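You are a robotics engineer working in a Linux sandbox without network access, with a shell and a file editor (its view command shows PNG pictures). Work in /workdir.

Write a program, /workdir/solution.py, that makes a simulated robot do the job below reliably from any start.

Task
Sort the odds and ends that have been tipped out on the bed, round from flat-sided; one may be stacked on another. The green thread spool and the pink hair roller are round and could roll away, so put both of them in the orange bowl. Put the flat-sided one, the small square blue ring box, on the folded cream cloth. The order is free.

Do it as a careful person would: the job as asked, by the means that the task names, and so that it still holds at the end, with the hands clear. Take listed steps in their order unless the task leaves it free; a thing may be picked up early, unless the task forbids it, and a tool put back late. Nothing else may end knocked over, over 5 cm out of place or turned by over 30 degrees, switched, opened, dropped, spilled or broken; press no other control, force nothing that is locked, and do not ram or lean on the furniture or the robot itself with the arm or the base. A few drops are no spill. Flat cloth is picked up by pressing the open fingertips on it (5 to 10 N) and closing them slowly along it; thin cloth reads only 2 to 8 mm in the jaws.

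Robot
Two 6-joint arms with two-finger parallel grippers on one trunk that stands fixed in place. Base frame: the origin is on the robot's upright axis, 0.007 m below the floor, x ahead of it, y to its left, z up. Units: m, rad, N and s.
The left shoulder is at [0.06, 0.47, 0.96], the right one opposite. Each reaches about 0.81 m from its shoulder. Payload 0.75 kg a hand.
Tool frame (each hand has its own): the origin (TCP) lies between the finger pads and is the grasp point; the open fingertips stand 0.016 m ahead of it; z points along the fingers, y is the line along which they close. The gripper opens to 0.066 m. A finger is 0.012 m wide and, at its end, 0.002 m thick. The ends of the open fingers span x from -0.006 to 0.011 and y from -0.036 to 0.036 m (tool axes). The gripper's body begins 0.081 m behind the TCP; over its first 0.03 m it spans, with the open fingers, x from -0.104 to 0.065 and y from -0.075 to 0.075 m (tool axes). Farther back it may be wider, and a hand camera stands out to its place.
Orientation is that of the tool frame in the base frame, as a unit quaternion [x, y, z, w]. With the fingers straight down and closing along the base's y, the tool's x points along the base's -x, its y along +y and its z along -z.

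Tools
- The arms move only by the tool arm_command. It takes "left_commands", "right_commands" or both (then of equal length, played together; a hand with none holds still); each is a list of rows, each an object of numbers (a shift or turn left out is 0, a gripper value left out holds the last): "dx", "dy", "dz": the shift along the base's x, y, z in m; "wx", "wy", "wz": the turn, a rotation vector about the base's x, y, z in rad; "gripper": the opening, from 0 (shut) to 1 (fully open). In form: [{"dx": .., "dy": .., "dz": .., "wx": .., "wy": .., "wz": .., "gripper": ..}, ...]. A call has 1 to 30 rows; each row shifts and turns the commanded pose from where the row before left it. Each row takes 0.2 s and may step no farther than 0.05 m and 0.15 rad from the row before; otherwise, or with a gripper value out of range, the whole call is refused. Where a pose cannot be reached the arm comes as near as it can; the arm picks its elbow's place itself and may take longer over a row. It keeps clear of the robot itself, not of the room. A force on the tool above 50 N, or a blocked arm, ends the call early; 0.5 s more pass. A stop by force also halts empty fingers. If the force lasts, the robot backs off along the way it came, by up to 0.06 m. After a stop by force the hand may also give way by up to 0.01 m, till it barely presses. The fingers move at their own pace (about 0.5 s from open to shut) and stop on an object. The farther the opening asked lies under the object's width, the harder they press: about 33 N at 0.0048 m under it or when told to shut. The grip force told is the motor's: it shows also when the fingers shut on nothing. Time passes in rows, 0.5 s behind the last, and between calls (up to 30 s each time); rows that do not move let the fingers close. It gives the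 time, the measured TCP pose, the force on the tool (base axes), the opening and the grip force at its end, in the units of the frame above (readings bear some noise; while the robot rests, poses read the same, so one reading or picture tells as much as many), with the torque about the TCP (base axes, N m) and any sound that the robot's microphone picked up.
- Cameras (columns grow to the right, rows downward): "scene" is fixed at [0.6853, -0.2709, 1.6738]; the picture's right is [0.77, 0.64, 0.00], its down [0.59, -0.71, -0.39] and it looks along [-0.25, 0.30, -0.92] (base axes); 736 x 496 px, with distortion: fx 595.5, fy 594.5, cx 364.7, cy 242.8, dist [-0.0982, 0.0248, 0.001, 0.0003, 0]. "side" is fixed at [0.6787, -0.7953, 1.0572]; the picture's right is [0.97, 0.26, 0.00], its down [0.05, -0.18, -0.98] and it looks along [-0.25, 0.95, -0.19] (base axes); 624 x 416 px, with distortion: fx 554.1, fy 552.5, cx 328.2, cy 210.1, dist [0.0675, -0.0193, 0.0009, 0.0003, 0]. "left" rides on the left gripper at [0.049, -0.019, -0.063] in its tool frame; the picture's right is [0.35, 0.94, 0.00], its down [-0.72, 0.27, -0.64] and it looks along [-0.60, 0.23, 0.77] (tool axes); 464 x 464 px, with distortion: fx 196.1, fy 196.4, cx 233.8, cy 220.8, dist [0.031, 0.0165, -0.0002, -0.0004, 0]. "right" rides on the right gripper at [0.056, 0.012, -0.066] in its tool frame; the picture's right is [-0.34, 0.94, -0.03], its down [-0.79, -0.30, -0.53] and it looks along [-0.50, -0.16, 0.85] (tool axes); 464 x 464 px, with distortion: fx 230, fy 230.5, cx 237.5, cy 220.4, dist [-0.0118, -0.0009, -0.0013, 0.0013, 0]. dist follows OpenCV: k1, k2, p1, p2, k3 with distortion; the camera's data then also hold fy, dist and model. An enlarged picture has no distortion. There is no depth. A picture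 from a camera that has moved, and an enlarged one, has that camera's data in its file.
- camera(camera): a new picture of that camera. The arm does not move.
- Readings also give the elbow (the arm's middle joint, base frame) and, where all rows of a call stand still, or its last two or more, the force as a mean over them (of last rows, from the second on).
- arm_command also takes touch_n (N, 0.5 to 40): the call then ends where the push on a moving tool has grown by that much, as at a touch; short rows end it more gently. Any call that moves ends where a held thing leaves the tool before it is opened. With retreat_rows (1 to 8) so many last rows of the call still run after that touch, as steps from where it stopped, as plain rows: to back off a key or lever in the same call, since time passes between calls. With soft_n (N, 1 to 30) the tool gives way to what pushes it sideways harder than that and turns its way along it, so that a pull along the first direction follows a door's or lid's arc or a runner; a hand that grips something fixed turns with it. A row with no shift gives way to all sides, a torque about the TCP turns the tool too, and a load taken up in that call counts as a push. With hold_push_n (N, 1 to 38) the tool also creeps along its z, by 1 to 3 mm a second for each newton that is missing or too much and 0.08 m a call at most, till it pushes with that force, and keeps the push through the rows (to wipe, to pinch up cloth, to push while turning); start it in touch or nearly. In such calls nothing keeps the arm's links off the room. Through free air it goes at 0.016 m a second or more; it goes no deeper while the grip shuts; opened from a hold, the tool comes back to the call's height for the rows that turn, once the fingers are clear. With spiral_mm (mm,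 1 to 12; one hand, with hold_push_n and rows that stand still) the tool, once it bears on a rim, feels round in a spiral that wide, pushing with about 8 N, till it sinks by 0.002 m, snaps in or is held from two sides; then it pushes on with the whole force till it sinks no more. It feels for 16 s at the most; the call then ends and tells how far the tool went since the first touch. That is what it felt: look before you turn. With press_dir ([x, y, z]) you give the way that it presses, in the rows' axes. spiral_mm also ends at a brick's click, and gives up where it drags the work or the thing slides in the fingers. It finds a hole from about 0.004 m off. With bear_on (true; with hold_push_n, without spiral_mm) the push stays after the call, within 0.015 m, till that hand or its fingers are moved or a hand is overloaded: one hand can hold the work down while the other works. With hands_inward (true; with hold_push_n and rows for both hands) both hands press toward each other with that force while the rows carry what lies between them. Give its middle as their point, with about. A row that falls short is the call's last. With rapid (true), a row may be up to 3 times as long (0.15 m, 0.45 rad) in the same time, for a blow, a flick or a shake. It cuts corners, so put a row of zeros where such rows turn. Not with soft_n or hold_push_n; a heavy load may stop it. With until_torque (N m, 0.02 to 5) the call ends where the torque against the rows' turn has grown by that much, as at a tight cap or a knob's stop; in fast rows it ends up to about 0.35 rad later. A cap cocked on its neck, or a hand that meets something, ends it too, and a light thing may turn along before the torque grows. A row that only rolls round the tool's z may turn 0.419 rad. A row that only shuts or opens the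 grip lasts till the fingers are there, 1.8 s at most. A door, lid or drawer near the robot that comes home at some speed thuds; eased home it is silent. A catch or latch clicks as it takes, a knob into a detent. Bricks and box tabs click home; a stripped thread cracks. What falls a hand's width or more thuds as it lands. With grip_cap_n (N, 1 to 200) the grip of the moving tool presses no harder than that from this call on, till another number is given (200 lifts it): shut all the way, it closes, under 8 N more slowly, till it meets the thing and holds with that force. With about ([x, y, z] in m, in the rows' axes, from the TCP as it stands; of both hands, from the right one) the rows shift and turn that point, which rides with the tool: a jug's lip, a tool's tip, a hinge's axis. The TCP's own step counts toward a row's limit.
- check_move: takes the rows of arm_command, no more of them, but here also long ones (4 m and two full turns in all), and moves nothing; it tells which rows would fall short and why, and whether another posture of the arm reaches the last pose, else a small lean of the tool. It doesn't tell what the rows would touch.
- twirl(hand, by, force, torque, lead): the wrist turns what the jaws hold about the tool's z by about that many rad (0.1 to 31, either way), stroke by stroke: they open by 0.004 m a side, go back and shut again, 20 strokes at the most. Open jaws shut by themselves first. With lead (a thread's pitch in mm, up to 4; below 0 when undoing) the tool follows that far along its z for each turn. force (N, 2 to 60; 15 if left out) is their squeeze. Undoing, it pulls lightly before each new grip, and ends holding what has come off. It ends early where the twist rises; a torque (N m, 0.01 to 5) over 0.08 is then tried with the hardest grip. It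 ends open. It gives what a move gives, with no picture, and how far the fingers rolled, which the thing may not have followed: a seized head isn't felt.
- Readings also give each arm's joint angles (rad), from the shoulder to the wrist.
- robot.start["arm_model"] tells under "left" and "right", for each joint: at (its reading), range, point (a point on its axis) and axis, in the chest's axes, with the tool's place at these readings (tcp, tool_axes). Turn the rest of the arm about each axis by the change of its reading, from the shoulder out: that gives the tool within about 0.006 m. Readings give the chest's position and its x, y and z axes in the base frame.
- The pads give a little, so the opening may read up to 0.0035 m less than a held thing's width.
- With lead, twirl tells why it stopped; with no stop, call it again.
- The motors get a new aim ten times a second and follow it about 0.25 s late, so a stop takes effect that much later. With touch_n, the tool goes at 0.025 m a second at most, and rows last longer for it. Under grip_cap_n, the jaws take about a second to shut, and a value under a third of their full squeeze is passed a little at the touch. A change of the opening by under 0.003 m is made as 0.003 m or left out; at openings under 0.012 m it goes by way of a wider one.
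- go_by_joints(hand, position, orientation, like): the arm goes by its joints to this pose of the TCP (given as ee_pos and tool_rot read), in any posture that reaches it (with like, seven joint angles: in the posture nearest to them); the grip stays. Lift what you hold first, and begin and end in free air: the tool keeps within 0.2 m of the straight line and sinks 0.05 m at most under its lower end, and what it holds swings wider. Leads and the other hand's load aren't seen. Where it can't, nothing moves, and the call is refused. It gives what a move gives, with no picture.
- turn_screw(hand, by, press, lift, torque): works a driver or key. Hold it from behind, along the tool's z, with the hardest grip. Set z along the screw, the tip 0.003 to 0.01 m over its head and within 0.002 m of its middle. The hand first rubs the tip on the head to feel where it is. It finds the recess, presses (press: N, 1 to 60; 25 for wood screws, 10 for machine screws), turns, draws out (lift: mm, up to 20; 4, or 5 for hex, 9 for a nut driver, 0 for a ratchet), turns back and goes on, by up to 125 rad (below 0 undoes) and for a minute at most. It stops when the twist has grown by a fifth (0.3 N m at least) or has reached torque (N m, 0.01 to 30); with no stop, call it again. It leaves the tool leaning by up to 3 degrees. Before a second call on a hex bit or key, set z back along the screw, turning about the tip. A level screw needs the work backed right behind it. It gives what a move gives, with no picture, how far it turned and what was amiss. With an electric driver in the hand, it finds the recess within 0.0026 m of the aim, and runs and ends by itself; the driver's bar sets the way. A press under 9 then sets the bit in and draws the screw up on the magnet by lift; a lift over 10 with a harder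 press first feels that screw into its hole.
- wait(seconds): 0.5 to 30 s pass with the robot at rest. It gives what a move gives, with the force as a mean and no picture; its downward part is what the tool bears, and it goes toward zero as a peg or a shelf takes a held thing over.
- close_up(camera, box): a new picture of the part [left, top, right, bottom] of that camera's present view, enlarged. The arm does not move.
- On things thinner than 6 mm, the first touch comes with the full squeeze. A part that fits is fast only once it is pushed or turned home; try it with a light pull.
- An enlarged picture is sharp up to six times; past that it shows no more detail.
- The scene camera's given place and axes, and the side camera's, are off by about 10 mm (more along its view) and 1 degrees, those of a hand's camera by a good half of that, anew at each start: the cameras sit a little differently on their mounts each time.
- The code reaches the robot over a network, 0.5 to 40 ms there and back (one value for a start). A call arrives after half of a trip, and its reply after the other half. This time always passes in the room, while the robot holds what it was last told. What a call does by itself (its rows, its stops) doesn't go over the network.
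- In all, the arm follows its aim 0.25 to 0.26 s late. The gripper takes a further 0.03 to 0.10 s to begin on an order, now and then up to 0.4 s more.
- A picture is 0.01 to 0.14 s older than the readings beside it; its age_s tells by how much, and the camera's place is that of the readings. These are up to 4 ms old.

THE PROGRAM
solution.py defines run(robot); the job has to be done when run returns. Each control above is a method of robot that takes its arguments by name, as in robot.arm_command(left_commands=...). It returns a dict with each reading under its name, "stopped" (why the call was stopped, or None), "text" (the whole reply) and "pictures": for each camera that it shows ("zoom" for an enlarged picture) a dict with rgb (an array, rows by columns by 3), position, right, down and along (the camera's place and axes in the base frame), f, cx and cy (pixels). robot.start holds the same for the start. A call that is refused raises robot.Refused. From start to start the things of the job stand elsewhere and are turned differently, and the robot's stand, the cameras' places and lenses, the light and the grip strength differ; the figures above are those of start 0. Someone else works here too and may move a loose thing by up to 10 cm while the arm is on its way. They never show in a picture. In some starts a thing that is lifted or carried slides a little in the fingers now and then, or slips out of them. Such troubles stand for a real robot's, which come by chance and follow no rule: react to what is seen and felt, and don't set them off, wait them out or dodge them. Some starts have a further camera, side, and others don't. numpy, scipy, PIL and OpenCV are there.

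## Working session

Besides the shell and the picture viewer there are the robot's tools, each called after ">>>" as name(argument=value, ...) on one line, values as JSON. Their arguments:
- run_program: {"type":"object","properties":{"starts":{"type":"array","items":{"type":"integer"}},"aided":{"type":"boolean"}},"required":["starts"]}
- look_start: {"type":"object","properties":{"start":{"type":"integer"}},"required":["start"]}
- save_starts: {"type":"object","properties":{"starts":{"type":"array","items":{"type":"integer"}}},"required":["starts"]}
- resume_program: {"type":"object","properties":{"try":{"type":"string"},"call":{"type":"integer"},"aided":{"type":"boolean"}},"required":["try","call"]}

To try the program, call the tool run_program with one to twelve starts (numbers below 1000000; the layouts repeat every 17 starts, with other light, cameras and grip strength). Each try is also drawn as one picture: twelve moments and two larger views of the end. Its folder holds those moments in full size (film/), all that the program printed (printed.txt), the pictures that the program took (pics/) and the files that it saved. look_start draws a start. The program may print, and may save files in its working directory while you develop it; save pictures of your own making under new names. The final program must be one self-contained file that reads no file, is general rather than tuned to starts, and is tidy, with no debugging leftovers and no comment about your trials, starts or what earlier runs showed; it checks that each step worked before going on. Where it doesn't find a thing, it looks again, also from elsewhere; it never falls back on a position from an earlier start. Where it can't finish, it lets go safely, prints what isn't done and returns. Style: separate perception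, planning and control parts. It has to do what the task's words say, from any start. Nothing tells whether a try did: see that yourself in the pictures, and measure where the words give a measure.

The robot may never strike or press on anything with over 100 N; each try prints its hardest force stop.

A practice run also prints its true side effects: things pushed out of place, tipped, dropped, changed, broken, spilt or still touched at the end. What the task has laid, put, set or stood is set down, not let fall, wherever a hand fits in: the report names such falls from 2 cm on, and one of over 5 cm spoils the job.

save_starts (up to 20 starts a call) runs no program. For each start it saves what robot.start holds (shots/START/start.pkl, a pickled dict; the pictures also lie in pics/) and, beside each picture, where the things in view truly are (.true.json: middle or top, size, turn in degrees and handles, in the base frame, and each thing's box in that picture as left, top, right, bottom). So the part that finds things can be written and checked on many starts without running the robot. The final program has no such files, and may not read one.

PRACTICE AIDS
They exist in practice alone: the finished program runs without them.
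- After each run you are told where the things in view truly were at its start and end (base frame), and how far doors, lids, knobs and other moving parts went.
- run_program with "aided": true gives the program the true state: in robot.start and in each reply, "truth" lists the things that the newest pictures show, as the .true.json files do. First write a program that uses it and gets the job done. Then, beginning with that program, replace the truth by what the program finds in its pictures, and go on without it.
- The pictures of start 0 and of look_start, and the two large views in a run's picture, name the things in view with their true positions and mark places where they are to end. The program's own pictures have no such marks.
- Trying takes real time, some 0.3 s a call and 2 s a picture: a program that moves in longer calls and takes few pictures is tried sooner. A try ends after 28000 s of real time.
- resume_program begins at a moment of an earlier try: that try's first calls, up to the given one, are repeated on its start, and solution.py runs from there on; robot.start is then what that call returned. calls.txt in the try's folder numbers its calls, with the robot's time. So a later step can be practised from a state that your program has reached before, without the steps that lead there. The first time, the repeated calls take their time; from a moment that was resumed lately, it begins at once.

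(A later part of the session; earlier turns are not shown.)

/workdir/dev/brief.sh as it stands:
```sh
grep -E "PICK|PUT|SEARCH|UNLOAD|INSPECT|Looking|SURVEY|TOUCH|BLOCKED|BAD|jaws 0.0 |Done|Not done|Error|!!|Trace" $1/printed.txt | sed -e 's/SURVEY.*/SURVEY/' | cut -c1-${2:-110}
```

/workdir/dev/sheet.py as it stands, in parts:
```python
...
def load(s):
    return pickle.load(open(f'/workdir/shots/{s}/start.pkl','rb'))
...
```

```bash
cd /workdir; cat dev/dbg.py; cat dev/f.sh; cat dev/v.py; . dev/f.sh; f runs/012_start112 0 62 | cut -c1-200
```

```text
# ---- development harness (not part of the final program) ----
import pickle as _pk, time as _tm, traceback as _tb
np.set_printoptions(precision=1, suppress=True, linewidth=200)
_S = dict(log=[], truth={}, n=0, t=0.0, fits=[])
_NAMES = {'bowl': 'drip bowl', 'cloth': 'polishing cloth'}
class _Rec:
    def __init__(s, r):
        s.r, s.start, s.Refused = r, r.start, r.Refused; s.keep('start', {}, r.start)
    def keep(s, name, kw, rep):
        for t in rep.get('truth') or []: _S['truth'][t['name']] = t
        slim = dict(rep); slim['pictures'] = {k: dict(v, rgb=cv2.imencode('.png', np.asarray(v['rgb']))[1]) for k, v in rep.get('pictures', {}).items()}
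        _S['log'].append((name, kw, slim)); _S['n'] = len(_S['log']) - 1; _S['t'] = rep.get('time', _S['t']); _S['last'] = rep if 'time' in rep else _S.get('last')
        for v in rep.get('pictures', {}).values(): v['n'] = _S['n']
    def __getattr__(s, name):
        def call(**kw):
            rep = getattr(s.r, name)(**kw); s.keep(name, kw, rep)
            for line in rep['text'].split('\n'):
                if 'sound' in line or 'heard' in line or 'short' in line: _say('   !!', line)
            return rep
        return call
def _say(*a): print(f"[{_S['n']:3d} {_S['t']:5.1f}]", *a)
def _wrap(cls, name, after=None, before=None):
    f = getattr(cls, name)
    def g(*a, **k):
        if before: before(*a, **k)
        t = _tm.process_time(); r = f(*a, **k); _S['dt'] = _tm.process_time() - t
        if after: after(r, *a, **k)
        return r
    setattr(cls, name, g)
def _true(thing):
    t = _S['truth'].get(_NAMES.get(thing.name, thing.name))
    return None if t is None else np.array(t['centre']) + (thing.pose.R[:, 2] * .0076 if thing.name == 'ring box' else 0)
def _abs(r, w, thing, pic, s):
    if s.pose is not None: _S['fits'].append((pic.n, thing.name, s.quality, pic.project(_S['pts'])))
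    if not r: return
    t = _true(thing)
    _say(f"   see {pic.source:5s} {thing.name[-6:]:6s} q{s.quality:.2f} p", _mm(thing.pose.p), 'z', _mm(thing.pose.R[:, 2] / 10), f"s{thing.scale:.2f}", '' if t is None else f"err {_mm(thing.pose.p - t)}", 'MOVED' * _S.pop('moved', 0), 'BAD' * int(t is not None and length(thing.pose.p - t) > (.04 if w.spread('scene')[0] > .0105 else .018)))
def _mm(v): return ','.join(f"{x * 1000:.0f}" for x in v)
_wrap(Picture, '__init__', lambda r, s, d, *a, **k: setattr(s, 'n', d.get('n')))
_wrap(World, 'absorb', _abs, lambda w, thing, pic, s: _S.update(moved=0, pts=s.pose and Finder(pic, thing, [], None).contour(s.pose)[0]))
_wrap(World, 'relocate', lambda *a, **k: _S.update(moved=1))
_wrap(Finder, 'polish', lambda r, f, *a, **k: _S.setdefault('q', []).append(round(float(r.quality), 2)) or _S.update(ls=r))
_wrap(Eyes, '_seek', lambda r, e, thing, *a, **k: (not r and _S['q']) and _say('   MISS', thing.name, _S['q']), lambda *a, **k: _S.update(q=[]))
def _grip(r, e, arm, pic):
    s = _S['ls']
    if s.pose is not None: _S['fits'].append((pic.n, 'held', s.quality, pic.project(Finder(pic, arm.load, [], None).contour(s.pose)[0])))
    _say('   grip', f"q{s.quality:.2f}", _mm(arm.grip.p), _mm(arm.grip.R[:, 2] / 10), 'was', _mm(_S['g'].p), _mm(_S['g'].R[:, 2] / 10))
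_wrap(Eyes, '_see_grip', _grip, lambda e, arm, pic: _S.update(g=arm.grip))
_wrap(Eyes, 'glance', lambda r, e, arm, *a, **k: _say('  glance', arm.hand[0], _mm(e.world.errors[arm.hand] * np.repeat([1, .0573], 3)), f"cpu {_S['dt']:.1f}"))
_wrap(Eyes, 'survey', lambda r, e, *a, **k: _say('SURVEY', e.world.errors['scene'] * np.repeat([1000, 57.3], 3), f"cpu {_S['dt']:.1f}"))
_wrap(Eyes, 'calibrate', lambda r, e, arm: _say('  cal', arm.hand, r, [(round(float(q), 2), m.p * 1000) for q, m in e.mount_fits[arm.hand]]))
_wrap(Arm, 'move', lambda r, arm, goal, *a, **k: _say('  move', arm.hand[0], _mm(goal.p), 'short', _mm(r), 'Fz', _S['last'][arm.hand + '_ft_force'][2], 'trim', _mm(arm.trim[:3]), 'o', arm.opening))
_wrap(Arm, 'set_opening', lambda r, arm, o, *a, **k: _say('  jaws', o, arm.opening, _S['last'][arm.hand + '_finger_force']))
def _tr(r, pl, thing, *a, **k):
    _say('  plan', pl.hand, thing.name, round(float(r.cost), 1), '' if r.pose is None else f"tilt {np.degrees(np.arccos(-r.pose.R[2, 2])):.0f} q {np.degrees(pl.model.angles(r.pose.p, r.pose.R)).round()}", f"cpu {_S['dt']:.1f}")
_wrap(Planner, 'transfer', _tr)
for _n in ('pick', 'put', 'search', 'inspect'):
    _wrap(Job, _n, None, lambda j, *a, _n=_n, **k: _say(_n.upper(), *[getattr(x, 'name', getattr(x, 'hand', '')) for x in a]))
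_wrap(Arm, 'lower', lambda r, arm, goal, step: (step < .005 or not r) and _say('TOUCHED' if step < .005 else 'BLOCKED', not r, _mm(arm.pose.p - goal.p), *(['load at', _mm((arm.pose @ arm.grip).p), 'axis', _mm((arm.pose @ arm.grip).R[:, 2] / 10), f"tilt {np.degrees(np.arccos(-goal.R[2, 2])):.0f}"] if arm.load else [])))
def _pl(r, pl, thing, grip, *a, **k):
    if 'limit' not in k: _say('  place', round(float(r.cost), 1), '' if r.pose is None else f"{_mm(r.pose.p)} rise {r.rise} gap {_mm(np.minimum(gaps(laden_solids(thing, grip), [r.pose.shifted(UP * r.rise)], pl.obstacles(thing)), .099))} q {np.degrees(pl.model.angles(r.pose.p, r.pose.R)).round()}", f"cpu {_S['dt']:.1f}")
_wrap(Planner, 'placement', _pl)
_run = run
def run(robot):
    try: _run(_Rec(robot))
    except Exception: _tb.print_exc(); print(_tb.format_exc())
    finally: _pk.dump((_S['log'], _S['fits']), open('log.pkl', 'wb'))
    print('\n' * 3 + ' ' * 2500)
f () 
{ 
    awk -v a=$2 -v b=$3 '{n=substr($0,2,3)+0; if(substr($0,1,1)!="[")n=m; m=n; if(n>=a&&n<=b)print}' $1/printed.txt | sed 's/  */ /g' | cut -c1-150
}
# v.py run n n n ... : pictures of a run with the fits drawn in  (RAW=1: without)
import sys,os
from sheet import *
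def log(run): return pickle.load(open(f'/workdir/runs/{run}/log.pkl','rb'))
if __name__=='__main__':
    ims=[];SZ=int(os.environ.get('SZ',400))
    for a in sys.argv[1:]:
        if 'start' in a: L,F=log(a);run=a;continue
        n=int(a)
        for cam,p in L[n][2]['pictures'].items():
            im=cv2.imdecode(p['rgb'],1);k=SZ/max(im.shape[:2]);im=cv2.resize(im,None,fx=k,fy=k,interpolation=cv2.INTER_AREA if k<1 else cv2.INTER_CUBIC)
            for m,name,q,px in F:
                if m==n and not os.environ.get('RAW'):
                    for u in (px+.5)*k-.5: cv2.circle(im,tuple(np.round(u).astype(int).tolist()),0,(255,255,0) if name!='held' else (0,255,255),-1)
                    u=(px.mean(0)*k).clip(10,SZ-60).astype(int);cv2.putText(im,f"{name[-5:]}{q:.2f}",(int(u[0])+15,int(u[1])),0,.35,(255,0,255),1)
            cv2.putText(im,f"{run[9:]}:{n} {cam}",(3,14),0,.5,(0,255,0),1);ims.append(im)
    grid(ims,int(os.environ.get('N',4)),'a.png')
[ 1 0.0] cal right False [(0.99, array([ 55.4, 16.8, -65.6]))]
[ 2 0.0] cal left False [(0.98, array([ 54.7, -12.1, -66.6]))]
[ 3 4.3] move r 310,-470,1050 short 0,-1,-8 Fz 4.4 trim 0,-1,-6 o 0.066
[ 3 4.3] jaws 0.066 0.066 0.1
[ 4 6.8] move l 310,470,1050 short 1,1,-7 Fz 8.0 trim 1,1,-6 o 0.066
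[ 4 6.8] jaws 0.066 0.066 0.0
[ 5 6.8] see scene bowl q0.91 p 599,-43,727 z 7,-3,100 s1.00 err -7,22,-8 MOVED 
[ 6 6.8] see scene spool q0.95 p 430,125,767 z 6,-22,97 s1.00 err -6,32,-13 MOVED 
[ 6 6.8] see scene ng box q0.86 p 433,123,709 z -4,-7,100 s1.00 err -4,31,-23 MOVED 
[ 6 6.8] see scene cloth q0.77 p 348,296,705 z -1,-12,99 s1.00 err -0,31,-11 MOVED 
[ 8 6.8] see scene roller q0.96 p 469,26,725 z -1,0,100 s1.00 err -1,22,-11 MOVED 
[ 9 6.8] see scene cork q0.94 p 573,116,702 z -5,-7,100 s1.00 err -1,27,-10 MOVED 
[ 9 6.8] SURVEY [ 0.1 -0.1 0.2 -0.1 -0. 0. ] cpu 3.1
[ 9 6.8] plan right thread spool 21.7 tilt 41 q [ 55. 73. 39. 22. 30. -17.] cpu 2.3
[ 9 6.8] plan left thread spool inf cpu 1.2
[ 9 6.8] plan left thread spool 10.5 tilt 3 q [-44. 55. 66. 3. 59. 15.] cpu 2.9
[ 10 18.9] move l 395,158,967 short -2,-1,6 Fz -4.0 trim -0,-1,-1 o 0.066
[ 11 18.9] cal left True [(0.98, array([ 54.7, -12.1, -66.6])), (0.84, array([ 54.7, -12. , -66.5]))]
[ 11 18.9] PICK left thread spool 
[ 11 18.9] plan left thread spool 10.5 tilt 3 q [-44. 55. 66. 3. 59. 15.] cpu 2.8
[ 12 23.6] jaws 0.04677006657010308 0.0472 0.1
[ 13 24.9] move l 427,116,913 short 3,-1,1 Fz -1.1 trim 2,-1,-0 o 0.0472
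[ 14 24.9] see left bowl q0.91 p 602,-54,734 z 4,-7,100 s0.99 err -4,11,-1 
[ 14 24.9] see left spool q0.85 p 429,106,783 z 4,-16,99 s0.98 err -7,13,3 
[ 14 24.9] see left ng box q0.87 p 433,105,714 z -4,-8,100 s1.00 err -4,13,-19 BAD
[ 14 24.9] see left roller q0.80 p 466,16,723 z 6,-17,98 s1.01 err -4,12,-13 BAD
[ 14 24.9] see left cork q0.91 p 573,100,702 z -5,-7,100 s1.00 err -1,11,-10 
[ 14 24.9] glance l 1,5,-0,4,0,-0 cpu 0.4
[ 14 24.9] plan left thread spool 10.2 tilt 3 q [-46. 56. 61. 4. 62. 12.] cpu 2.5
[ 14 24.9] jaws 0.04627271834232825 0.0472 0.0
[ 15 28.6] move l 427,98,924 short -0,-0,3 Fz -2.6 trim 2,-2,2 o 0.0472
[ 16 28.6] see left bowl q0.92 p 602,-54,719 z 2,-15,99 s1.00 err -4,11,-16 BAD
[ 16 28.6] see left spool q0.86 p 432,106,781 z 1,-15,99 s0.98 err -4,13,1 
[ 16 28.6] see left ng box q0.81 p 433,105,718 z -4,-7,100 s1.00 err -4,13,-15 BAD
[ 16 28.6] see left roller q0.79 p 466,16,725 z 6,-17,98 s1.00 err -4,12,-11 
[ 16 28.6] see left cork q0.98 p 573,101,702 z -5,-6,100 s1.00 err -1,12,-10 
[ 16 28.6] glance l 2,4,-2,4,0,0 cpu 0.4
[ 16 28.6] plan left thread spool 9.6 tilt 3 q [-46. 56. 61. 4. 62. 12.] cpu 2.7
[ 16 28.6] jaws 0.04612038466029213 0.0472 0.1
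[ 17 33.5] move l 431,100,846 short 1,-1,2 Fz 6.6 trim 2,-2,4 o 0.0472
[ 18 33.5] see left bowl q0.91 p 603,-54,722 z 2,-15,99 s1.00 err -3,11,-13 
[ 18 33.5] see left spool q0.85 p 434,102,781 z -1,-11,99 s0.97 err -2,9,1 
[ 18 33.5] see left ng box q0.80 p 435,101,723 z -5,-6,100 s1.00 err -1,8,-10 
[ 18 33.5] see left roller q0.79 p 468,13,728 z 5,-16,99 s1.00 err -2,9,-8 
[ 18 33.5] see left cork q0.83 p 574,97,706 z -6,-6,100 s1.00 err 0,8,-6 
[ 18 33.5] glance l 1,5,-3,3,-0,-0 cpu 0.4
[ 18 33.5] plan left thread spool 9.6 tilt 4 q [-46. 57. 59. 4. 63. 11.] cpu 2.3
[ 19 37.1] move l 431,101,831 short 0,-1,-0 Fz 2.4 trim 2,-3,4 o 0.0472
[ 20 38.0] move l 433,100,819 short -0,1,-1 Fz 3.7 trim 2,-3,4 o 0.0472
[ 21 39.0] move l 434,99,808 short 0,0,-2 Fz 2.0 trim 2,-2,4 o 0.0472
[ 22 39.9] move l 435,98,796 short 1,-1,-1 Fz 2.4 trim 3,-3,4 o 0.0472
[ 23 39.9] see left bowl q0.91 p 605,-56,725 z 1,-14,99 s0.99 err -1,9,-10 
[ 23 39.9] see left spool q0.91 p 435,101,780 z -2,-9,100 s0.97 err -1,8,-0 
[ 23 39.9] see left ng box q0.85 p 436,100,725 z -6,-6,100 s0.99 err -0,7,-8 
[ 23 39.9] see left roller q0.72 p 469,11,729 z 4,-15,99 s1.00 err -1,7,-7 
[ 23 39.9] glance l 1,5,-4,2,-0,-0 cpu 0.5
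[ 24 41.7] jaws 0.0 0.0256 21.8
[ 25 43.2] move l 432,99,831 short -1,1,-0 Fz -9.0 trim 2,-2,3 o 0.0256
[ 25 43.2] PUT left 
[ 26 43.2] see left bowl q0.88 p 605,-57,726 z 1,-13,99 s0.99 err -1,8,-9 
[ 26 43.2] see left ng box q0.89 p 436,100,725 z -6,-5,100 s0.99 err -0,7,-8 
[ 26 43.2] see left cork q0.92 p 575,95,707 z -6,-6,100 s0.99 err 1,6,-5 
[ 26 43.2] grip q0.88 1,-0,17 -5,-1,-100 was 1,0,17 -8,-0,-100
[ 26 43.2] glance l 1,5,-4,2,-0,-0 cpu 0.2
[ 26 43.2] place 9.5 509,67,743 rise 0.0 gap 14 q [-42. 72. 40. -1. 58. 4.] cpu 0.0
[ 27 45.0] move l 509,67,820 short 4,-4,2 Fz 0.2 trim 5,-5,5 o 0.0256
[ 28 45.0] see left ng box q0.71 p 437,100,726 z -7,-4,100 s0.99 err 0,7,-7 
[ 28 45.0] see left roller q0.81 p 469,12,730 z 4,-15,99 s1.00 err -1,8,-6 
[ 28 45.0] see left cork q0.97 p 575,96,707 z -7,-5,100 s0.99 err 1,7,-5 
[ 28 45.0] grip q0.80 1,-0,17 -5,-2,-100 was 1,-0,17 -5,-1,-100
[ 28 45.0] glance l 1,4,-5,2,-0,-0 cpu 0.3
[ 28 45.0] place 9.5 509,67,743 rise 0.0 gap 14 q [-42. 72. 40. -1. 58. 4.] cpu 0.0
[ 29 46.3] move l 506,69,806 short -0,0,2 Fz 4.4 trim 5,-5,5 o 0.0256
[ 30 47.2] move l 507,69,796 short 1,-1,3 Fz 4.2 trim 5,-5,5 o 0.0256
[ 31 48.1] move l 508,68,785 short 0,-1,5 Fz 4.1 trim 5,-5,5 o 0.0256
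[ 32 48.8] move l 509,68,774 short 0,-1,4 Fz 4.9 trim 6,-6,5 o 0.0256
[ 33 49.5] move l 509,67,763 short 0,-1,5 Fz 4.0 trim 6,-6,5 o 0.0256
[ 34 49.5] see left bowl q0.79 p 606,-58,728 z 0,-13,99 s0.99 err -0,7,-7 
[ 34 49.5] see left roller q0.80 p 470,11,731 z 3,-14,99 s1.00 err 0,7,-5 
[ 34 49.5] see left cork q0.94 p 576,95,709 z -7,-5,100 s0.99 err 2,6,-3 
[ 34 49.5] grip q0.82 1,-0,17 -5,-1,-100 was 1,-0,17 -5,-2,-100
[ 34 49.5] glance l 1,4,-6,2,-1,0 cpu 0.2
[ 34 49.5] place 9.6 510,66,745 rise 0.0 gap 14 q [-42. 72. 39. -1. 58. 4.] cpu 0.0
[ 35 50.4] move l 509,69,754 short -1,1,1 Fz 6.2 trim 5,-6,5 o 0.0256
[ 36 51.1] move l 509,68,750 short -2,1,-2 Fz 7.8 trim 5,-6,5 o 0.0256
[ 37 51.8] move l 509,68,747 short -2,2,-6 Fz 9.7 trim 4,-5,5 o 0.0256
[ 37 51.8] TOUCHED True 1,0,28 load at 513,65,736 axis -11,8,99 tilt 10
[ 38 53.6] jaws 0.04656132581096466 0.0468 0.2
[ 39 55.5] move l 511,66,802 short -2,1,2 Fz -9.1 trim 2,-4,7 o 0.0468
[ 40 55.5] see left bowl q0.86 p 606,-58,729 z -0,-13,99 s0.99 err 0,7,-6 
[ 40 55.5] see left spool q0.75 p 552,23,708 z -98,20,-4 s0.97 err -3,10,-1 MOVED 
[ 40 55.5] see left roller q0.75 p 470,11,731 z 3,-14,99 s1.00 err 0,7,-5 
[ 40 55.5] see left cork q0.97 p 576,95,708 z -8,-4,100 s0.98 err 2,6,-4 
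[ 40 55.5] glance l 1,4,-5,2,-1,0 cpu 1.1
[ 40 55.5] jaws 0.066 0.066 0.0
[ 41 57.6] move l 514,64,888 short -1,2,-0 Fz -8.5 trim 1,-2,6 o 0.0468
[ 42 61.4] move l 310,470,1050 short -0,0,-9 Fz -4.2 trim 1,-2,-1 o 0.0468
[ 43 63.1] jaws 0.066 0.0656 0.0
[ 44 63.1] see scene bowl q0.91 p 606,-59,729 z -0,-13,99 s0.99 err 0,6,-6 
[ 50 63.1] MISS thread spool [0.23, 0.22, 0.22, 0.16, 0.04, 0.03, 0.05, 0.23, 0.06, 0.06]
[ 51 63.1] see scene ng box q0.95 p 438,99,726 z -7,-4,100 s0.99 err 2,6,-7 
[ 51 63.1] see scene cloth q0.74 p 352,270,712 z -2,-11,99 s1.00 err 4,5,-4 
[ 52 63.1] see scene roller q0.96 p 471,10,731 z 3,-13,99 s1.00 err 1,6,-5 
[ 53 63.1] see scene cork q0.95 p 576,95,708 z -7,-4,100 s0.98 err 2,6,-4 
[ 53 63.1] SURVEY [-6.8 1.6 2.2 -1.3 -0.7 0.1] cpu 5.6
[ 53 63.1] SEARCH right thread spool
[ 54 72.2] move r 400,-131,909 short 4,2,2 Fz -1.9 trim 3,0,-5 o 0.066
[ 55 72.2] cal right True [(0.99, array([ 55.4, 16.8, -65.6])), (0.94, array([ 55.3, 17. , -65.6]))]
[ 56 73.9] move r 482,-48,926 short -1,2,4 Fz -5.9 trim 2,2,-2 o 0.066
[ 57 73.9] see right bowl q0.76 p 607,-59,731 z -1,-12,99 s0.99 err 1,6,-4 
[ 57 73.9] MISS thread spool [0.33, 0.29, 0.25, 0.32, 0.34, 0.1, 0.33, 0.19, 0.36, 0.03]
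[ 57 73.9] see right ng box q0.88 p 439,100,728 z -7,-4,100 s0.99 err 2,7,-5 
[ 57 73.9] see right roller q0.84 p 471,11,732 z 2,-13,99 s0.99 err 1,7,-4 
[ 57 73.9] see right cork q0.96 p 576,95,710 z -7,-4,100 s0.98 err 2,6,-2 
[ 57 73.9] glance r -0,-1,-3,2,3,2 cpu 5.5
[ 58 80.7] move r 526,-119,946 short -1,-2,0 Fz 3.0 trim 1,0,-1 o 0.066
[ 59 80.7] see right bowl q0.85 p 607,-58,731 z -1,-11,99 s0.99 err 1,7,-4 
[ 59 80.7] MISS thread spool [0.47, 0.18, 0.43, 0.1, 0.08, 0.07, 0.03, 0.06, 0.07, 0.09]
[ 59 80.7] see right ng box q0.92 p 438,100,728 z -7,-4,100 s0.99 err 2,7,-5 
[ 59 80.7] see right roller q0.78 p 471,11,732 z 2,-13,99 s0.99 err 1,7,-4 
[ 59 80.7] see right cork q0.93 p 576,95,710 z -7,-4,100 s0.98 err 2,6,-2 
[ 59 80.7] glance r -0,-2,-3,2,3,2 cpu 4.8
[ 60 87.2] move r 359,-140,918 short 3,1,-3 Fz -0.1 trim 4,1,-4 o 0.066
[ 61 87.2] see right bowl q0.95 p 607,-58,731 z -1,-11,99 s0.99 err 1,7,-4 
[ 61 87.2] see right spool q0.54 p 613,77,686 z -66,70,-28 s0.97 err 13,16,-5 MOVED BAD
[ 61 87.2] see right ng box q0.70 p 438,100,728 z -7,-5,100 s0.99 err 1,8,-5 
[ 61 87.2] see right roller q0.75 p 471,11,732 z 3,-13,99 s0.99 err 1,7,-4 
[ 61 87.2] see right cork q0.95 p 576,95,710 z -7,-4,100 s0.98 err 2,6,-2 
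[ 61 87.2] glance r 0,-2,-4,2,4,2 cpu 5.1
[ 62 95.2] move r 310,-470,1050 short -5,-0,-6 Fz -7.4 trim 0,1,-8 o 0.066
[ 62 95.2] jaws 0.066 0.066 0.1
[ 62 95.2] jaws 0.066 0.0656 0.0
[ 62 95.2] plan right thread spool inf cpu 0.0
[ 62 95.2] plan left thread spool inf cpu 0.0
[ 62 95.2] plan left thread spool inf cpu 0.0
[ 62 95.2] SEARCH right bowl
```

```bash
cd /workdir; ls runs/012_start112 runs/012_start112/film; ls runs/ | tr '\n' ' '; sh dev/brief.sh runs/012_start78 | cut -c1-200; sh dev/brief.sh runs/012_start51 | cut -c1-200
```

```text
runs/012_start112:
calls.txt
film
film.png
log.pkl
pics
printed.txt
solution.py

runs/012_start112/film:
00_0s.png
01_39s.png
02_61s.png
03_95s.png
04_132s.png
05_164s.png
06_215s.png
07_259s.png
08_346s.png
09_460s.png
10_514s.png
11_569s.png
003_start0 003_start3 004_start0 004_start2 004_start29 004_start3 004_start42 004_start44 004_start8 004_start9 005_start0 005_start2 005_start29 005_start44 006_start1 006_start13 006_start29 006_start3 006_start42 006_start44 006_start8 006_start9 007_start1 007_start11 007_start29 007_start4 007_start42 007_start44 007_start5 007_start7 008_start11 008_start13 008_start14 008_start15 008_start16 008_start17 008_start19 008_start23 008_start3 008_start9 009_start18 009_start20 009_start26 009_start30 009_start32 010_start1 011_start1001 011_start1002 011_start1003 011_start1004 011_start1005 011_start1006 011_start25 011_start500007 011_start500008 011_start500009 011_start500010 011_start61 012_start112 012_start34 012_start51 012_start78 012_start80 012_start95 012_start97 rep_start0 rep_start1 rep_start11 rep_start13 rep_start2 rep_start20 rep_start23 rep_start29 rep_start3 rep_start42 rep_start44 rep_start5 rep_start8 rep_start9 [  8   6.8] SURVEY
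[ 10  17.6] INSPECT right bowl
[ 14  21.8] PICK right thread spool 
[ 26  43.6]   jaws 0.0 0.0255 22.3
[ 27  45.1] PUT right bowl  
[ 43  64.2] TOUCHED False -2,0,-0 load at 584,-59,737 axis 8,-13,99 tilt 26
[ 54  76.3] SURVEY
[ 54  76.3] INSPECT right bowl
[ 54  76.3] PICK right hair roller 
[ 65 111.6]   jaws 0.0 0.0259 23.0
[ 66 113.1] PUT right bowl  
[ 81 130.7] TOUCHED False -2,1,1 load at 609,-67,742 axis -18,-20,96 tilt 30
[ 92 141.0] SURVEY
[ 94 145.4] INSPECT left cloth
[ 99 149.8] PICK left ring box 
[115 165.5]   jaws 0.0 0.0488 22.9
[116 167.0] PUT left cloth  
[130 177.8] TOUCHED False 1,-1,4 load at 347,267,745 axis -4,-3,100 tilt 7
[140 188.2] SURVEY
Done: the spool and the roller are in the bowl, the ring box is on the cloth.
[  7   6.8]    see scene ng box q0.95 p 568,34,699 z -7,-4,100 s1.01 err 18,14,-37 MOVED BAD
[  9   6.8] SURVEY
[ 11  15.1] INSPECT right bowl
[ 13  17.3]    see right ng box q0.88 p 558,20,714 z -8,-1,100 s1.00 err 7,1,-23  BAD
[ 13  17.3]    see right roller q0.74 p 556,-43,726 z -0,-7,100 s1.00 err 7,-0,-18  BAD
[ 15  18.9] PICK right thread spool 
[ 26  33.6]   jaws 0.0 0.0257 24.4
[ 27  35.2] PUT right bowl  
[ 47  53.2] TOUCHED True -0,-1,15 load at 636,-207,724 axis 17,-9,98 tilt 23
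[ 58  62.7] SURVEY
[ 58  62.7] INSPECT right bowl
[ 58  62.7] PICK right hair roller 
[ 70  91.0]   jaws 0.0 0.0254 25.4
[ 71  92.5] PUT right bowl  
[ 91 113.8] TOUCHED True -2,2,13 load at 595,-180,723 axis -9,1,100 tilt 19
[102 128.1] SURVEY
[104 133.0] INSPECT left cloth
[109 137.0] PICK left ring box 
[121 149.9]   jaws 0.0 0.0497 25.2
[122 151.4] PUT left cloth  
[133 160.2] TOUCHED True 2,-1,19 load at 575,209,760 axis -5,-4,100 tilt 24
Looking again: the ring box has touched down too early
[139 163.5] SURVEY
[139 163.5] PUT left cloth  
[151 175.3] TOUCHED False -0,2,5 load at 572,212,744 axis -7,-4,100 tilt 23
[161 183.5] SURVEY
Done: the spool and the roller are in the bowl, the ring box is on the cloth.
```

```bash
cd /workdir/dev; SZ=440 N=4 python v.py 012_start112 28 34 40 44 012_start95 38 44 75 81; cd ..; . dev/f.sh; f runs/012_start95 9 9 | cut -c1-200;  f runs/012_start95 36 52 | cut -c1-200;  f runs/012_start95 74 82 | cut -c1-200
```

```text
[ 9 6.7] see scene cork q0.95 p 569,85,699 z -4,-5,100 s1.00 err -5,-4,-13 MOVED 
[ 9 6.7] SURVEY [ 0.1 -0.1 0. -0.1 -0. 0. ] cpu 3.6
[ 9 6.7] plan right thread spool 16.6 tilt 28 q [56. 73. 34. 6. 45. 15.] cpu 3.3
[ 9 6.7] plan left thread spool inf cpu 0.8
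[ 9 6.7] plan left thread spool 7.6 tilt 5 q [-46. 56. 65. -0. 54. 4.] cpu 1.5
[ 36 49.1] see left bowl q0.78 p 603,-64,730 z 0,-12,99 s0.99 err -3,0,-5 
[ 36 49.1] see left roller q0.74 p 469,-0,730 z 2,-12,99 s1.00 err -2,-0,-6 
[ 36 49.1] see left cork q0.91 p 572,88,709 z -7,-4,100 s0.99 err -2,-1,-3 
[ 36 49.1] grip q0.76 6,-0,14 -9,-1,-100 was 7,-0,14 -11,1,-99
[ 36 49.1] glance l -1,-2,-6,1,-1,0 cpu 0.3
[ 36 49.1] place 8.7 510,57,743 rise 0.0 gap 15 q [-42. 74. 36. -1. 60. 3.] cpu 0.0
[ 37 50.3] move l 510,57,757 short -0,-0,1 Fz 5.7 trim 2,-3,5 o 0.0257
[ 38 51.1] move l 510,57,753 short -0,0,1 Fz 5.9 trim 2,-3,5 o 0.0257
[ 39 51.9] move l 510,57,750 short 0,-0,0 Fz 5.5 trim 2,-3,5 o 0.0257
[ 40 52.6] move l 510,57,746 short 0,-0,-3 Fz 8.6 trim 2,-3,5 o 0.0257
[ 41 53.4] move l 510,57,742 short -1,1,-6 Fz 10.9 trim 1,-3,5 o 0.0257
[ 41 53.4] TOUCHED True 2,-0,25 load at 509,59,733 axis -6,5,100 tilt 10
[ 42 55.3] jaws 0.04706664313631542 0.0465 0.0
[ 43 57.2] move l 511,56,798 short -1,1,1 Fz -9.6 trim 1,-2,6 o 0.0465
[ 44 57.2] see left bowl q0.79 p 603,-64,730 z 0,-12,99 s0.99 err -3,0,-5 
[ 44 57.2] see left spool q0.78 p 551,25,721 z -5,-7,100 s0.99 err -5,1,-3 
[ 44 57.2] see left roller q0.73 p 467,1,731 z 2,-12,99 s1.00 err -4,1,-5 
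[ 44 57.2] see left cork q0.97 p 571,89,709 z -8,-4,100 s0.98 err -3,0,-3 
[ 44 57.2] glance l -2,-1,-5,1,-1,0 cpu 1.2
[ 44 57.2] jaws 0.066 0.066 0.1
[ 45 59.6] move l 511,56,889 short -2,2,-3 Fz -8.4 trim -0,-1,4 o 0.0465
[ 46 63.4] move l 310,470,1050 short -1,2,-7 Fz 4.4 trim -1,1,-2 o 0.0465
[ 47 65.1] jaws 0.066 0.0655 0.1
[ 48 65.1] see scene bowl q0.99 p 602,-63,731 z 0,-12,99 s0.99 err -4,1,-4 
[ 49 65.1] see scene spool q0.83 p 552,24,720 z -5,-7,100 s0.99 err -4,0,-4 
[ 50 65.1] see scene ng box q0.94 p 433,93,727 z -8,-3,100 s0.99 err -3,0,-6 
[ 50 65.1] see scene cloth q0.73 p 347,264,713 z -1,-9,100 s1.01 err -1,-1,-3 
[ 51 65.1] see scene roller q0.89 p 468,1,731 z 2,-12,99 s1.00 err -3,1,-5 
[ 51 65.1] see scene cork q0.95 p 571,89,709 z -7,-4,100 s0.98 err -3,0,-3 
[ 51 65.1] SURVEY [-1.1 2.8 4.2 0.1 -0.3 0. ] cpu 1.0
[ 51 65.1] plan right thread spool inf cpu 0.0
[ 51 65.1] plan left thread spool inf cpu 0.4
[ 51 65.1] plan left thread spool 10.3 tilt 30 q [-39. 76. 38. -18. 39. 42.] cpu 1.4
[ 51 65.1] PICK left thread spool 
[ 51 65.1] plan left thread spool 10.3 tilt 30 q [-39. 76. 38. -18. 39. 42.] cpu 1.4
[ 52 70.9] jaws 0.0467249496880184 0.0465 0.1
[ 74 94.1] move l 530,31,751 short 0,-0,-1 Fz 7.2 trim 2,-3,7 o 0.0257
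[ 75 94.8] move l 530,31,748 short -0,-0,-1 Fz 6.8 trim 2,-3,7 o 0.0257
[ 76 95.6] move l 530,31,744 short -0,-0,-1 Fz 6.8 trim 2,-3,7 o 0.0257
[ 77 96.3] move l 530,31,740 short -1,0,-3 Fz 8.9 trim 1,-3,7 o 0.0257
[ 78 97.1] move l 530,31,736 short -2,1,-6 Fz 10.7 trim 1,-3,7 o 0.0257
[ 78 97.1] TOUCHED True 2,-1,21 load at 531,32,728 axis 1,-5,100 tilt 30
[ 79 99.5] jaws 0.04669547053603961 0.0468 0.0
[ 80 101.4] move l 531,31,792 short 2,-0,2 Fz -8.0 trim 2,-3,8 o 0.0468
[ 81 101.4] see left bowl q0.77 p 604,-63,732 z -0,-12,99 s0.99 err -2,1,-3 
[ 81 101.4] see left spool q0.72 p 548,19,707 z 98,-21,2 s0.99 err -3,3,-2 MOVED 
[ 81 101.4] see left roller q0.76 p 469,1,731 z 2,-12,99 s1.00 err -2,1,-5 
[ 81 101.4] see left cork q0.96 p 573,90,708 z -12,-2,99 s0.97 err -1,1,-4 
[ 81 101.4] glance l -4,-1,-6,1,-1,0 cpu 5.7
[ 81 101.4] jaws 0.066 0.066 0.1
[ 82 108.5] move l 529,31,889 short -3,2,-2 Fz -8.1 trim -0,-1,7 o 0.0468
```

View /workdir/view/a.png

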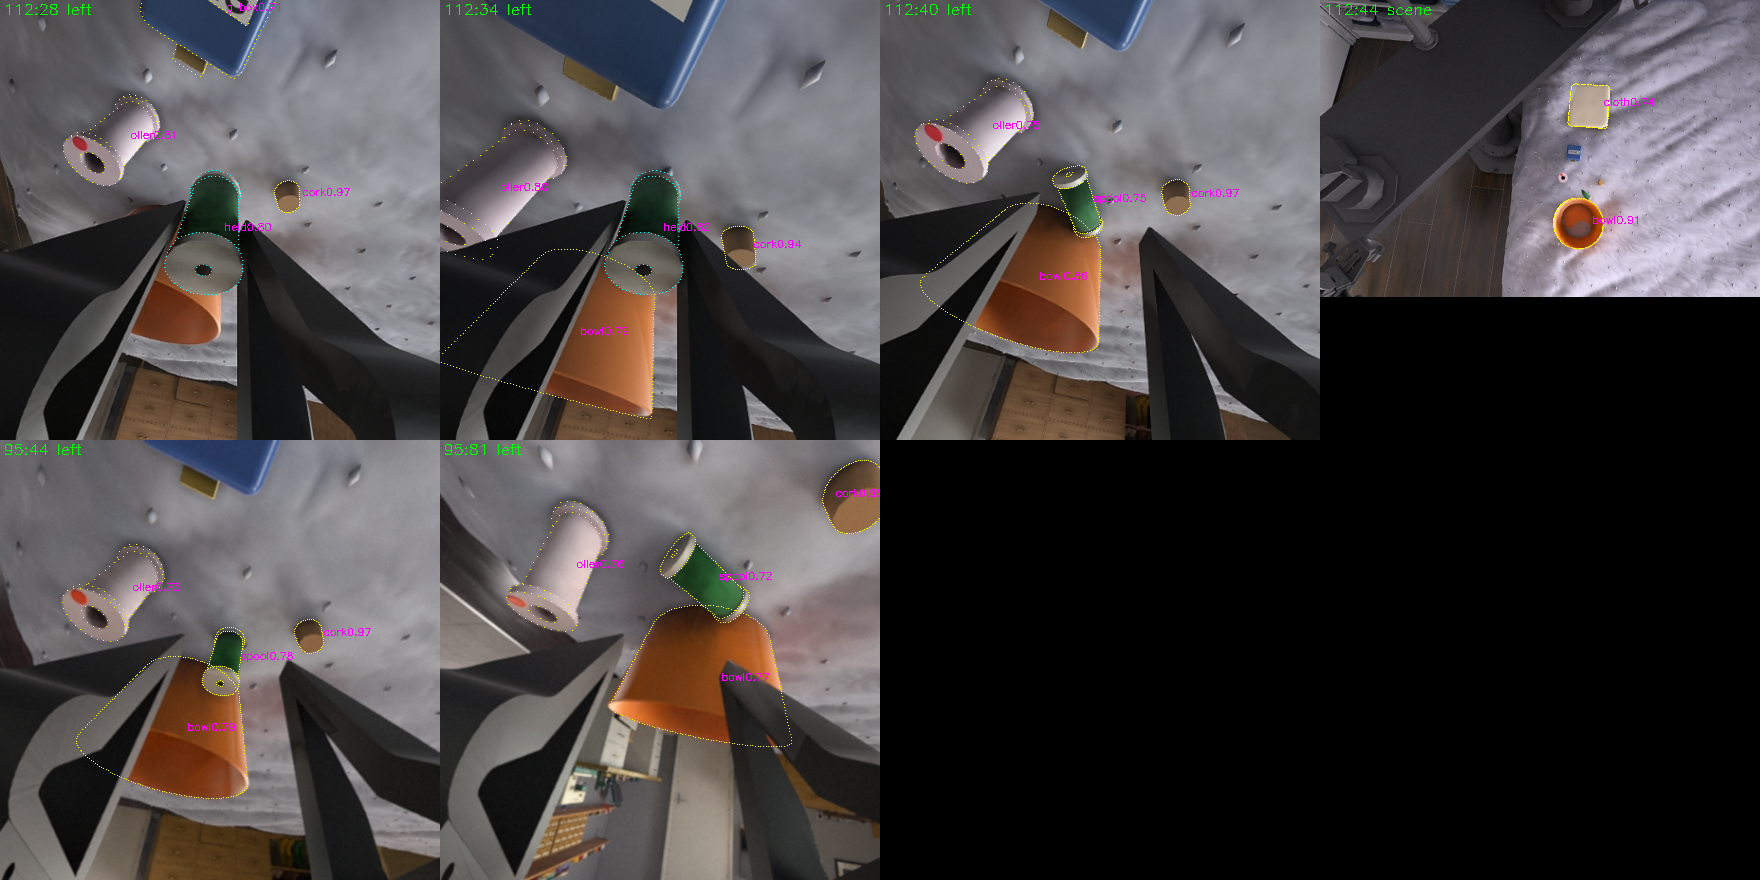

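```bash
cd /workdir; . dev/f.sh; f runs/012_start112 171 197 | grep -v "see left \(bowl\|cork\|roller\|cloth\|ng box\)" | cut -c1-200; cd dev; python - <<'E'
import pickle,numpy as np
L,F=pickle.load(open('/workdir/runs/012_start112/log.pkl','rb'))
for n in (180,181,182,188,189,196,206,214,248,380):
    r=L[n][2]; print(n,r['left_ee_pos'],r['left_joint angles'],r['left_elbow'],r['left_ft_force'],r['left_ft_torque'])
print(L[0][2]['arm_model']['left']['range'])
print([n for n in range(170,260) if L[n][2]['pictures']])
E
```

```text
[171 230.7] see scene cork q0.95 p 574,95,714 z -5,-4,100 s0.96 err -0,6,2 
[171 230.7] SURVEY [-3. 1.8 0.5 -1.2 -0.4 0.4] cpu 1.0
[171 230.7] plan right thread spool inf cpu 0.0
[171 230.7] plan left thread spool inf cpu 0.0
[171 230.7] plan left thread spool 35.0 tilt 48 q [-30. 81. 42. -27. 11. 4.] cpu 0.0
[171 230.7] PICK left thread spool 
[171 230.7] plan left thread spool 35.0 tilt 48 q [-30. 81. 42. -27. 11. 4.] cpu 0.0
[172 232.9] jaws 0.046308790148808246 0.046 0.1
[173 236.7] move l 584,164,850 short 5,-2,6 Fz 8.2 trim 3,-3,2 o 0.046
[174 238.2] move l 584,164,803 short 1,1,3 Fz 11.6 trim 4,-2,4 o 0.046
[175 238.2] see left spool q0.62 p 665,105,696 z -96,29,-3 s0.98 err -0,4,3 
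[175 238.2] glance l -2,-0,-2,1,-1,-1 cpu 3.3
[175 238.2] plan left thread spool 35.7 tilt 48 q [-30. 81. 41. -27. 11. 4.] cpu 0.0
[175 238.2] jaws 0.046320292995478574 0.046 0.0
[176 245.2] move l 633,130,749 short 1,-1,3 Fz 13.2 trim 5,-3,6 o 0.046
[177 245.2] see left spool q0.51 p 665,106,694 z -96,29,-3 s0.98 err -0,3,1 
[177 245.2] glance l -2,-2,-0,2,-1,-1 cpu 1.3
[177 245.2] plan left thread spool 41.5 tilt 52 q [-27. 81. 43. -69. 14. 40.] cpu 0.0
[177 245.2] jaws 0.046128011377847 0.046 0.1
[178 250.3] move l 635,137,749 short -1,-0,0 Fz 3.4 trim 4,-3,6 o 0.046
[179 250.3] see left spool q0.55 p 665,106,695 z -96,29,-3 s0.98 err -0,2,2 
[179 250.3] glance l -3,-3,-1,2,-1,-1 cpu 1.5
[179 250.3] plan left thread spool 40.9 tilt 52 q [-27. 81. 43. -69. 14. 40.] cpu 0.0
[180 253.4] move l 642,130,741 short -1,0,0 Fz 10.4 trim 4,-3,6 o 0.046
[181 254.9] move l 650,123,733 short -1,-1,-1 Fz 13.1 trim 4,-3,6 o 0.046
[182 256.4] move l 657,117,726 short -5,-2,-8 Fz 16.5 trim 2,-4,6 o 0.046
[182 256.4] BLOCKED True -3,9,16
[183 259.5] move l 632,146,764 short 2,2,1 Fz -14.6 trim 4,-2,7 o 0.046
[183 259.5] plan left thread spool 43.9 tilt 52 q [-27. 81. 43. -69. 14. 40.] cpu 0.0
[183 259.5] jaws 0.04613518059807465 0.046 0.1
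[184 260.4] move l 635,137,749 short 0,-1,-1 Fz 11.2 trim 4,-3,6 o 0.046
[185 260.4] see left spool q0.56 p 665,107,695 z -96,29,-2 s0.98 err 1,1,2 
[185 260.4] glance l -3,-4,-1,2,-1,-1 cpu 1.4
[185 260.4] plan left thread spool 43.5 tilt 52 q [-27. 81. 43. -69. 14. 40.] cpu 0.0
[186 263.0] move l 641,132,743 short -1,1,-0 Fz 10.8 trim 4,-3,6 o 0.046
[187 264.1] move l 647,127,737 short -0,0,-1 Fz 10.9 trim 4,-3,6 o 0.046
[188 265.6] move l 652,121,731 short -2,-1,-3 Fz 14.4 trim 3,-3,6 o 0.046
[189 266.7] move l 658,116,725 short -4,-2,-9 Fz 17.9 trim 2,-4,6 o 0.046
[189 266.7] BLOCKED True -1,7,15
[190 270.0] move l 634,145,764 short 2,1,1 Fz -13.9 trim 4,-3,7 o 0.046
[190 270.0] plan left thread spool 46.4 tilt 52 q [-27. 81. 43. -69. 14. 40.] cpu 0.0
[190 270.0] jaws 0.04614079101775931 0.046 0.1
[191 271.0] move l 636,138,749 short 1,1,-2 Fz 9.9 trim 4,-2,5 o 0.046
[192 271.0] see left spool q0.57 p 665,107,695 z -96,29,-2 s0.98 err 1,0,2 
[192 271.0] glance l -3,-4,-1,1,-1,-1 cpu 1.5
[192 271.0] plan left thread spool 45.5 tilt 52 q [-27. 81. 43. -69. 14. 41.] cpu 0.0
[193 273.6] move l 642,130,742 short -0,-0,0 Fz 10.6 trim 4,-2,5 o 0.046
[194 274.9] move l 649,123,734 short 0,-1,0 Fz 13.3 trim 4,-2,5 o 0.046
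[195 276.5] move l 657,117,726 short -4,-2,-7 Fz 16.1 trim 3,-3,5 o 0.046
[196 278.2] move l 664,111,718 short -5,-2,-15 Fz 19.8 trim 2,-4,5 o 0.0456
[196 278.2] BLOCKED True 5,2,15
[197 281.7] move l 640,141,762 short 2,1,2 Fz -15.2 trim 3,-3,7 o 0.046
[197 281.7] plan left thread spool 48.5 tilt 52 q [-27. 81. 43. -69. 14. 41.] cpu 0.0
[197 281.7] jaws 0.04613310128829247 0.046 0.1
180 [0.6457, 0.1325, 0.7413] [0.449, 1.066, 0.0, 1.192, 1.616, 0.257, -1.108] [0.3228, 0.3439, 1.053] [-9.7, 6.4, 10.4] [-0.19, 0.11, -0.33]
181 [0.6532, 0.1275, 0.7351] [0.45, 1.11, 0.0, 1.121, 1.52, 0.253, -1.005] [0.3261, 0.3411, 1.0398] [-12.9, 8.3, 13.1] [-0.21, 0.15, -0.24]
182 [0.6639, 0.1217, 0.7347] [0.452, 1.152, 0.0, 1.033, 1.365, 0.255, -0.84] [0.328, 0.3389, 1.0282] [-15.2, 8.0, 16.5] [0.29, -0.09, 0.38]
188 [0.6567, 0.1258, 0.7352] [0.45, 1.122, 0.0, 1.093, 1.452, 0.257, -0.932] [0.3269, 0.3411, 1.036] [-13.7, 7.3, 14.4] [-0.17, 0.21, -0.24]
189 [0.6654, 0.1212, 0.7345] [0.452, 1.157, 0.0, 1.023, 1.344, 0.255, -0.822] [0.3292, 0.339, 1.0261] [-14.1, 8.8, 17.9] [0.01, 0.18, -0.09]
196 [0.6714, 0.1175, 0.734] [0.454, 1.185, 0.0, 0.972, 1.321, 0.258, -0.799] [0.3299, 0.338, 1.0179] [-15.7, 9.3, 19.8] [0.34, -0.03, 0.38]
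206 [0.6677, 0.1166, 0.7267] [0.539, 1.185, 0.0, 0.923, -0.202, 0.225, 0.517] [0.3179, 0.3161, 1.018] [-20.1, 15.0, 15.3] [0.16, 0.07, 0.09]
214 [0.6661, 0.1167, 0.7267] [0.545, 1.182, 0.0, 0.929, -0.246, 0.232, 0.567] [0.317, 0.315, 1.019] [-31.6, 19.1, 21.9] [0.32, -0.16, 0.33]
248 [0.6639, 0.1284, 0.7284] [0.511, 1.168, 0.0, 0.906, 0.04, 0.349, 0.283] [0.3209, 0.3238, 1.0231] [-30.5, 17.8, 19.0] [0.2, -0.11, 0.33]
380 [0.6577, 0.1631, 0.7202] [0.52, 1.147, 0.0, 0.932, -0.335, 0.489, -2.635] [0.3181, 0.3221, 1.029] [-24.5, 13.6, 11.1] [-0.02, -0.21, -0.03]
[[-3.05433, 3.05433], [-1.81514, 1.22173], [0.0, 0.0], [0.03491, 3.10669], [-3.05433, 3.05433], [-1.8326, 2.19911], [-3.05433, 3.05433]]
[170, 171, 175, 177, 179, 185, 192, 199, 202, 210, 220, 223, 234, 235, 236, 237, 238, 242, 244, 252, 259]
```

```bash
cd /workdir; . dev/f.sh; f runs/012_start51 121 153 | grep -v "see \(left\|scene\) \(bowl\|cork\|roller\|spool\)" | cut -c1-200; cd dev; SZ=440 N=4 python v.py 012_start51 123 125 126 127 128 129 130 131 132 135 140 142
```

```text
[121 149.9] jaws 0.0 0.0497 25.2
[122 151.4] move l 543,36,769 short -1,0,2 Fz -8.2 trim 2,-2,6 o 0.0497
[122 151.4] PUT left cloth 
[123 151.4] grip q0.69 2,0,8 -42,8,-91 was 2,0,8 -43,-0,-90
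[123 151.4] glance l 1,7,-8,-0,3,-0 cpu 0.2
[123 151.4] place 1.4 571,211,752 rise 0.0 gap 99 q [-23. 59. 69. -24. 32. 74.] cpu 0.0
[124 152.4] move l 544,36,782 short 0,0,0 Fz -8.3 trim 2,-2,6 o 0.0497
[125 154.7] move l 571,211,782 short -0,-0,-4 Fz -6.6 trim 2,-2,3 o 0.0491
[126 154.7] grip q0.65 2,-0,8 -43,3,-90 was 2,0,8 -42,8,-91
[126 154.7] glance l 1,6,-6,-1,3,-1 cpu 0.3
[126 154.7] place 1.4 572,211,752 rise 0.0 gap 99 q [-21. 61. 64. -26. 40. 73.] cpu 0.0
[127 156.0] move l 571,211,780 short 0,-0,-4 Fz 3.7 trim 2,-2,3 o 0.0491
[128 156.9] move l 572,211,772 short 1,-0,-3 Fz 3.4 trim 2,-2,3 o 0.0491
[129 156.9] grip q0.62 2,-0,8 -43,3,-90 was 2,-0,8 -43,3,-90
[129 156.9] glance l 0,6,-6,-1,3,-1 cpu 0.2
[129 156.9] place 1.2 572,211,752 rise 0.0 gap 99 q [-21. 61. 64. -26. 40. 73.] cpu 0.0
[130 157.9] move l 571,211,771 short -1,-0,-3 Fz 4.0 trim 2,-2,3 o 0.0491
[131 158.6] move l 571,211,767 short -1,-0,-4 Fz 6.3 trim 2,-2,3 o 0.0491
[132 159.3] move l 571,211,764 short -2,0,-5 Fz 5.2 trim 1,-2,3 o 0.0491
[133 160.2] move l 571,211,760 short -2,1,-8 Fz 4.3 trim 1,-2,3 o 0.0491
[133 160.2] TOUCHED True 2,-1,19 load at 575,209,760 axis -5,-4,100 tilt 24
Looking again: the ring box has touched down too early
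[134 161.2] move l 574,210,797 short -0,1,-5 Fz -9.0 trim 0,-1,-1 o 0.0491
[135 163.5] move l 544,36,797 short 3,0,4 Fz 2.8 trim 3,-1,3 o 0.049
[139 163.5] SURVEY [-6.8 0.8 11.6 -0.6 0.6 0.2] cpu 0.7
[139 163.5] PUT left cloth 
[140 163.5] grip q0.78 3,-0,10 -34,-1,-94 was 2,-0,8 -43,3,-90
[140 163.5] glance l 1,5,-7,-0,3,-0 cpu 0.1
[140 163.5] place 0.6 571,210,754 rise 0.0 gap 99 q [-28. 58. 69. 6. 30. -2.] cpu 0.0
[141 167.8] move l 571,210,784 short 1,-0,-1 Fz -8.0 trim 3,-1,2 o 0.049
[142 167.8] grip q0.59 3,-0,10 -34,-1,-94 was 3,-0,10 -34,-1,-94
[142 167.8] glance l 1,4,-5,-0,2,-0 cpu 0.2
[142 167.8] place 0.6 571,210,754 rise 0.0 gap 99 q [-28. 58. 69. 6. 30. -2.] cpu 0.0
[143 169.0] move l 571,210,774 short 1,-2,-1 Fz 3.8 trim 3,-1,2 o 0.049
[144 169.0] grip q0.59 3,-0,10 -34,-0,-94 was 3,-0,10 -34,-1,-94
[144 169.0] glance l 1,4,-5,-0,2,-0 cpu 0.2
[144 169.0] place 0.6 571,210,754 rise 0.0 gap 99 q [-28. 58. 69. 6. 30. -2.] cpu 0.0
[145 169.9] move l 570,211,771 short -2,1,-3 Fz 4.5 trim 3,-1,2 o 0.049
[146 170.7] move l 570,211,768 short -2,0,-5 Fz 5.3 trim 2,-1,2 o 0.049
[147 171.6] move l 571,211,764 short -2,1,-5 Fz 6.6 trim 1,-1,2 o 0.049
[148 172.5] move l 571,211,760 short -1,2,-5 Fz 5.7 trim 1,-0,2 o 0.049
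[149 173.4] move l 571,210,757 short -1,0,-5 Fz 3.4 trim 1,-0,2 o 0.049
[150 174.4] move l 571,210,753 short 0,-1,-5 Fz 4.7 trim 1,-0,2 o 0.049
[151 175.3] move l 571,210,750 short 0,-2,-5 Fz 6.4 trim 1,-1,2 o 0.049
[151 175.3] TOUCHED False -0,2,5 load at 572,212,744 axis -7,-4,100 tilt 23
[152 176.7] jaws 0.066 0.0659 0.0
[153 178.6] move l 569,211,801 short 2,1,0 Fz -8.7 trim 2,-0,2 o 0.0659
```

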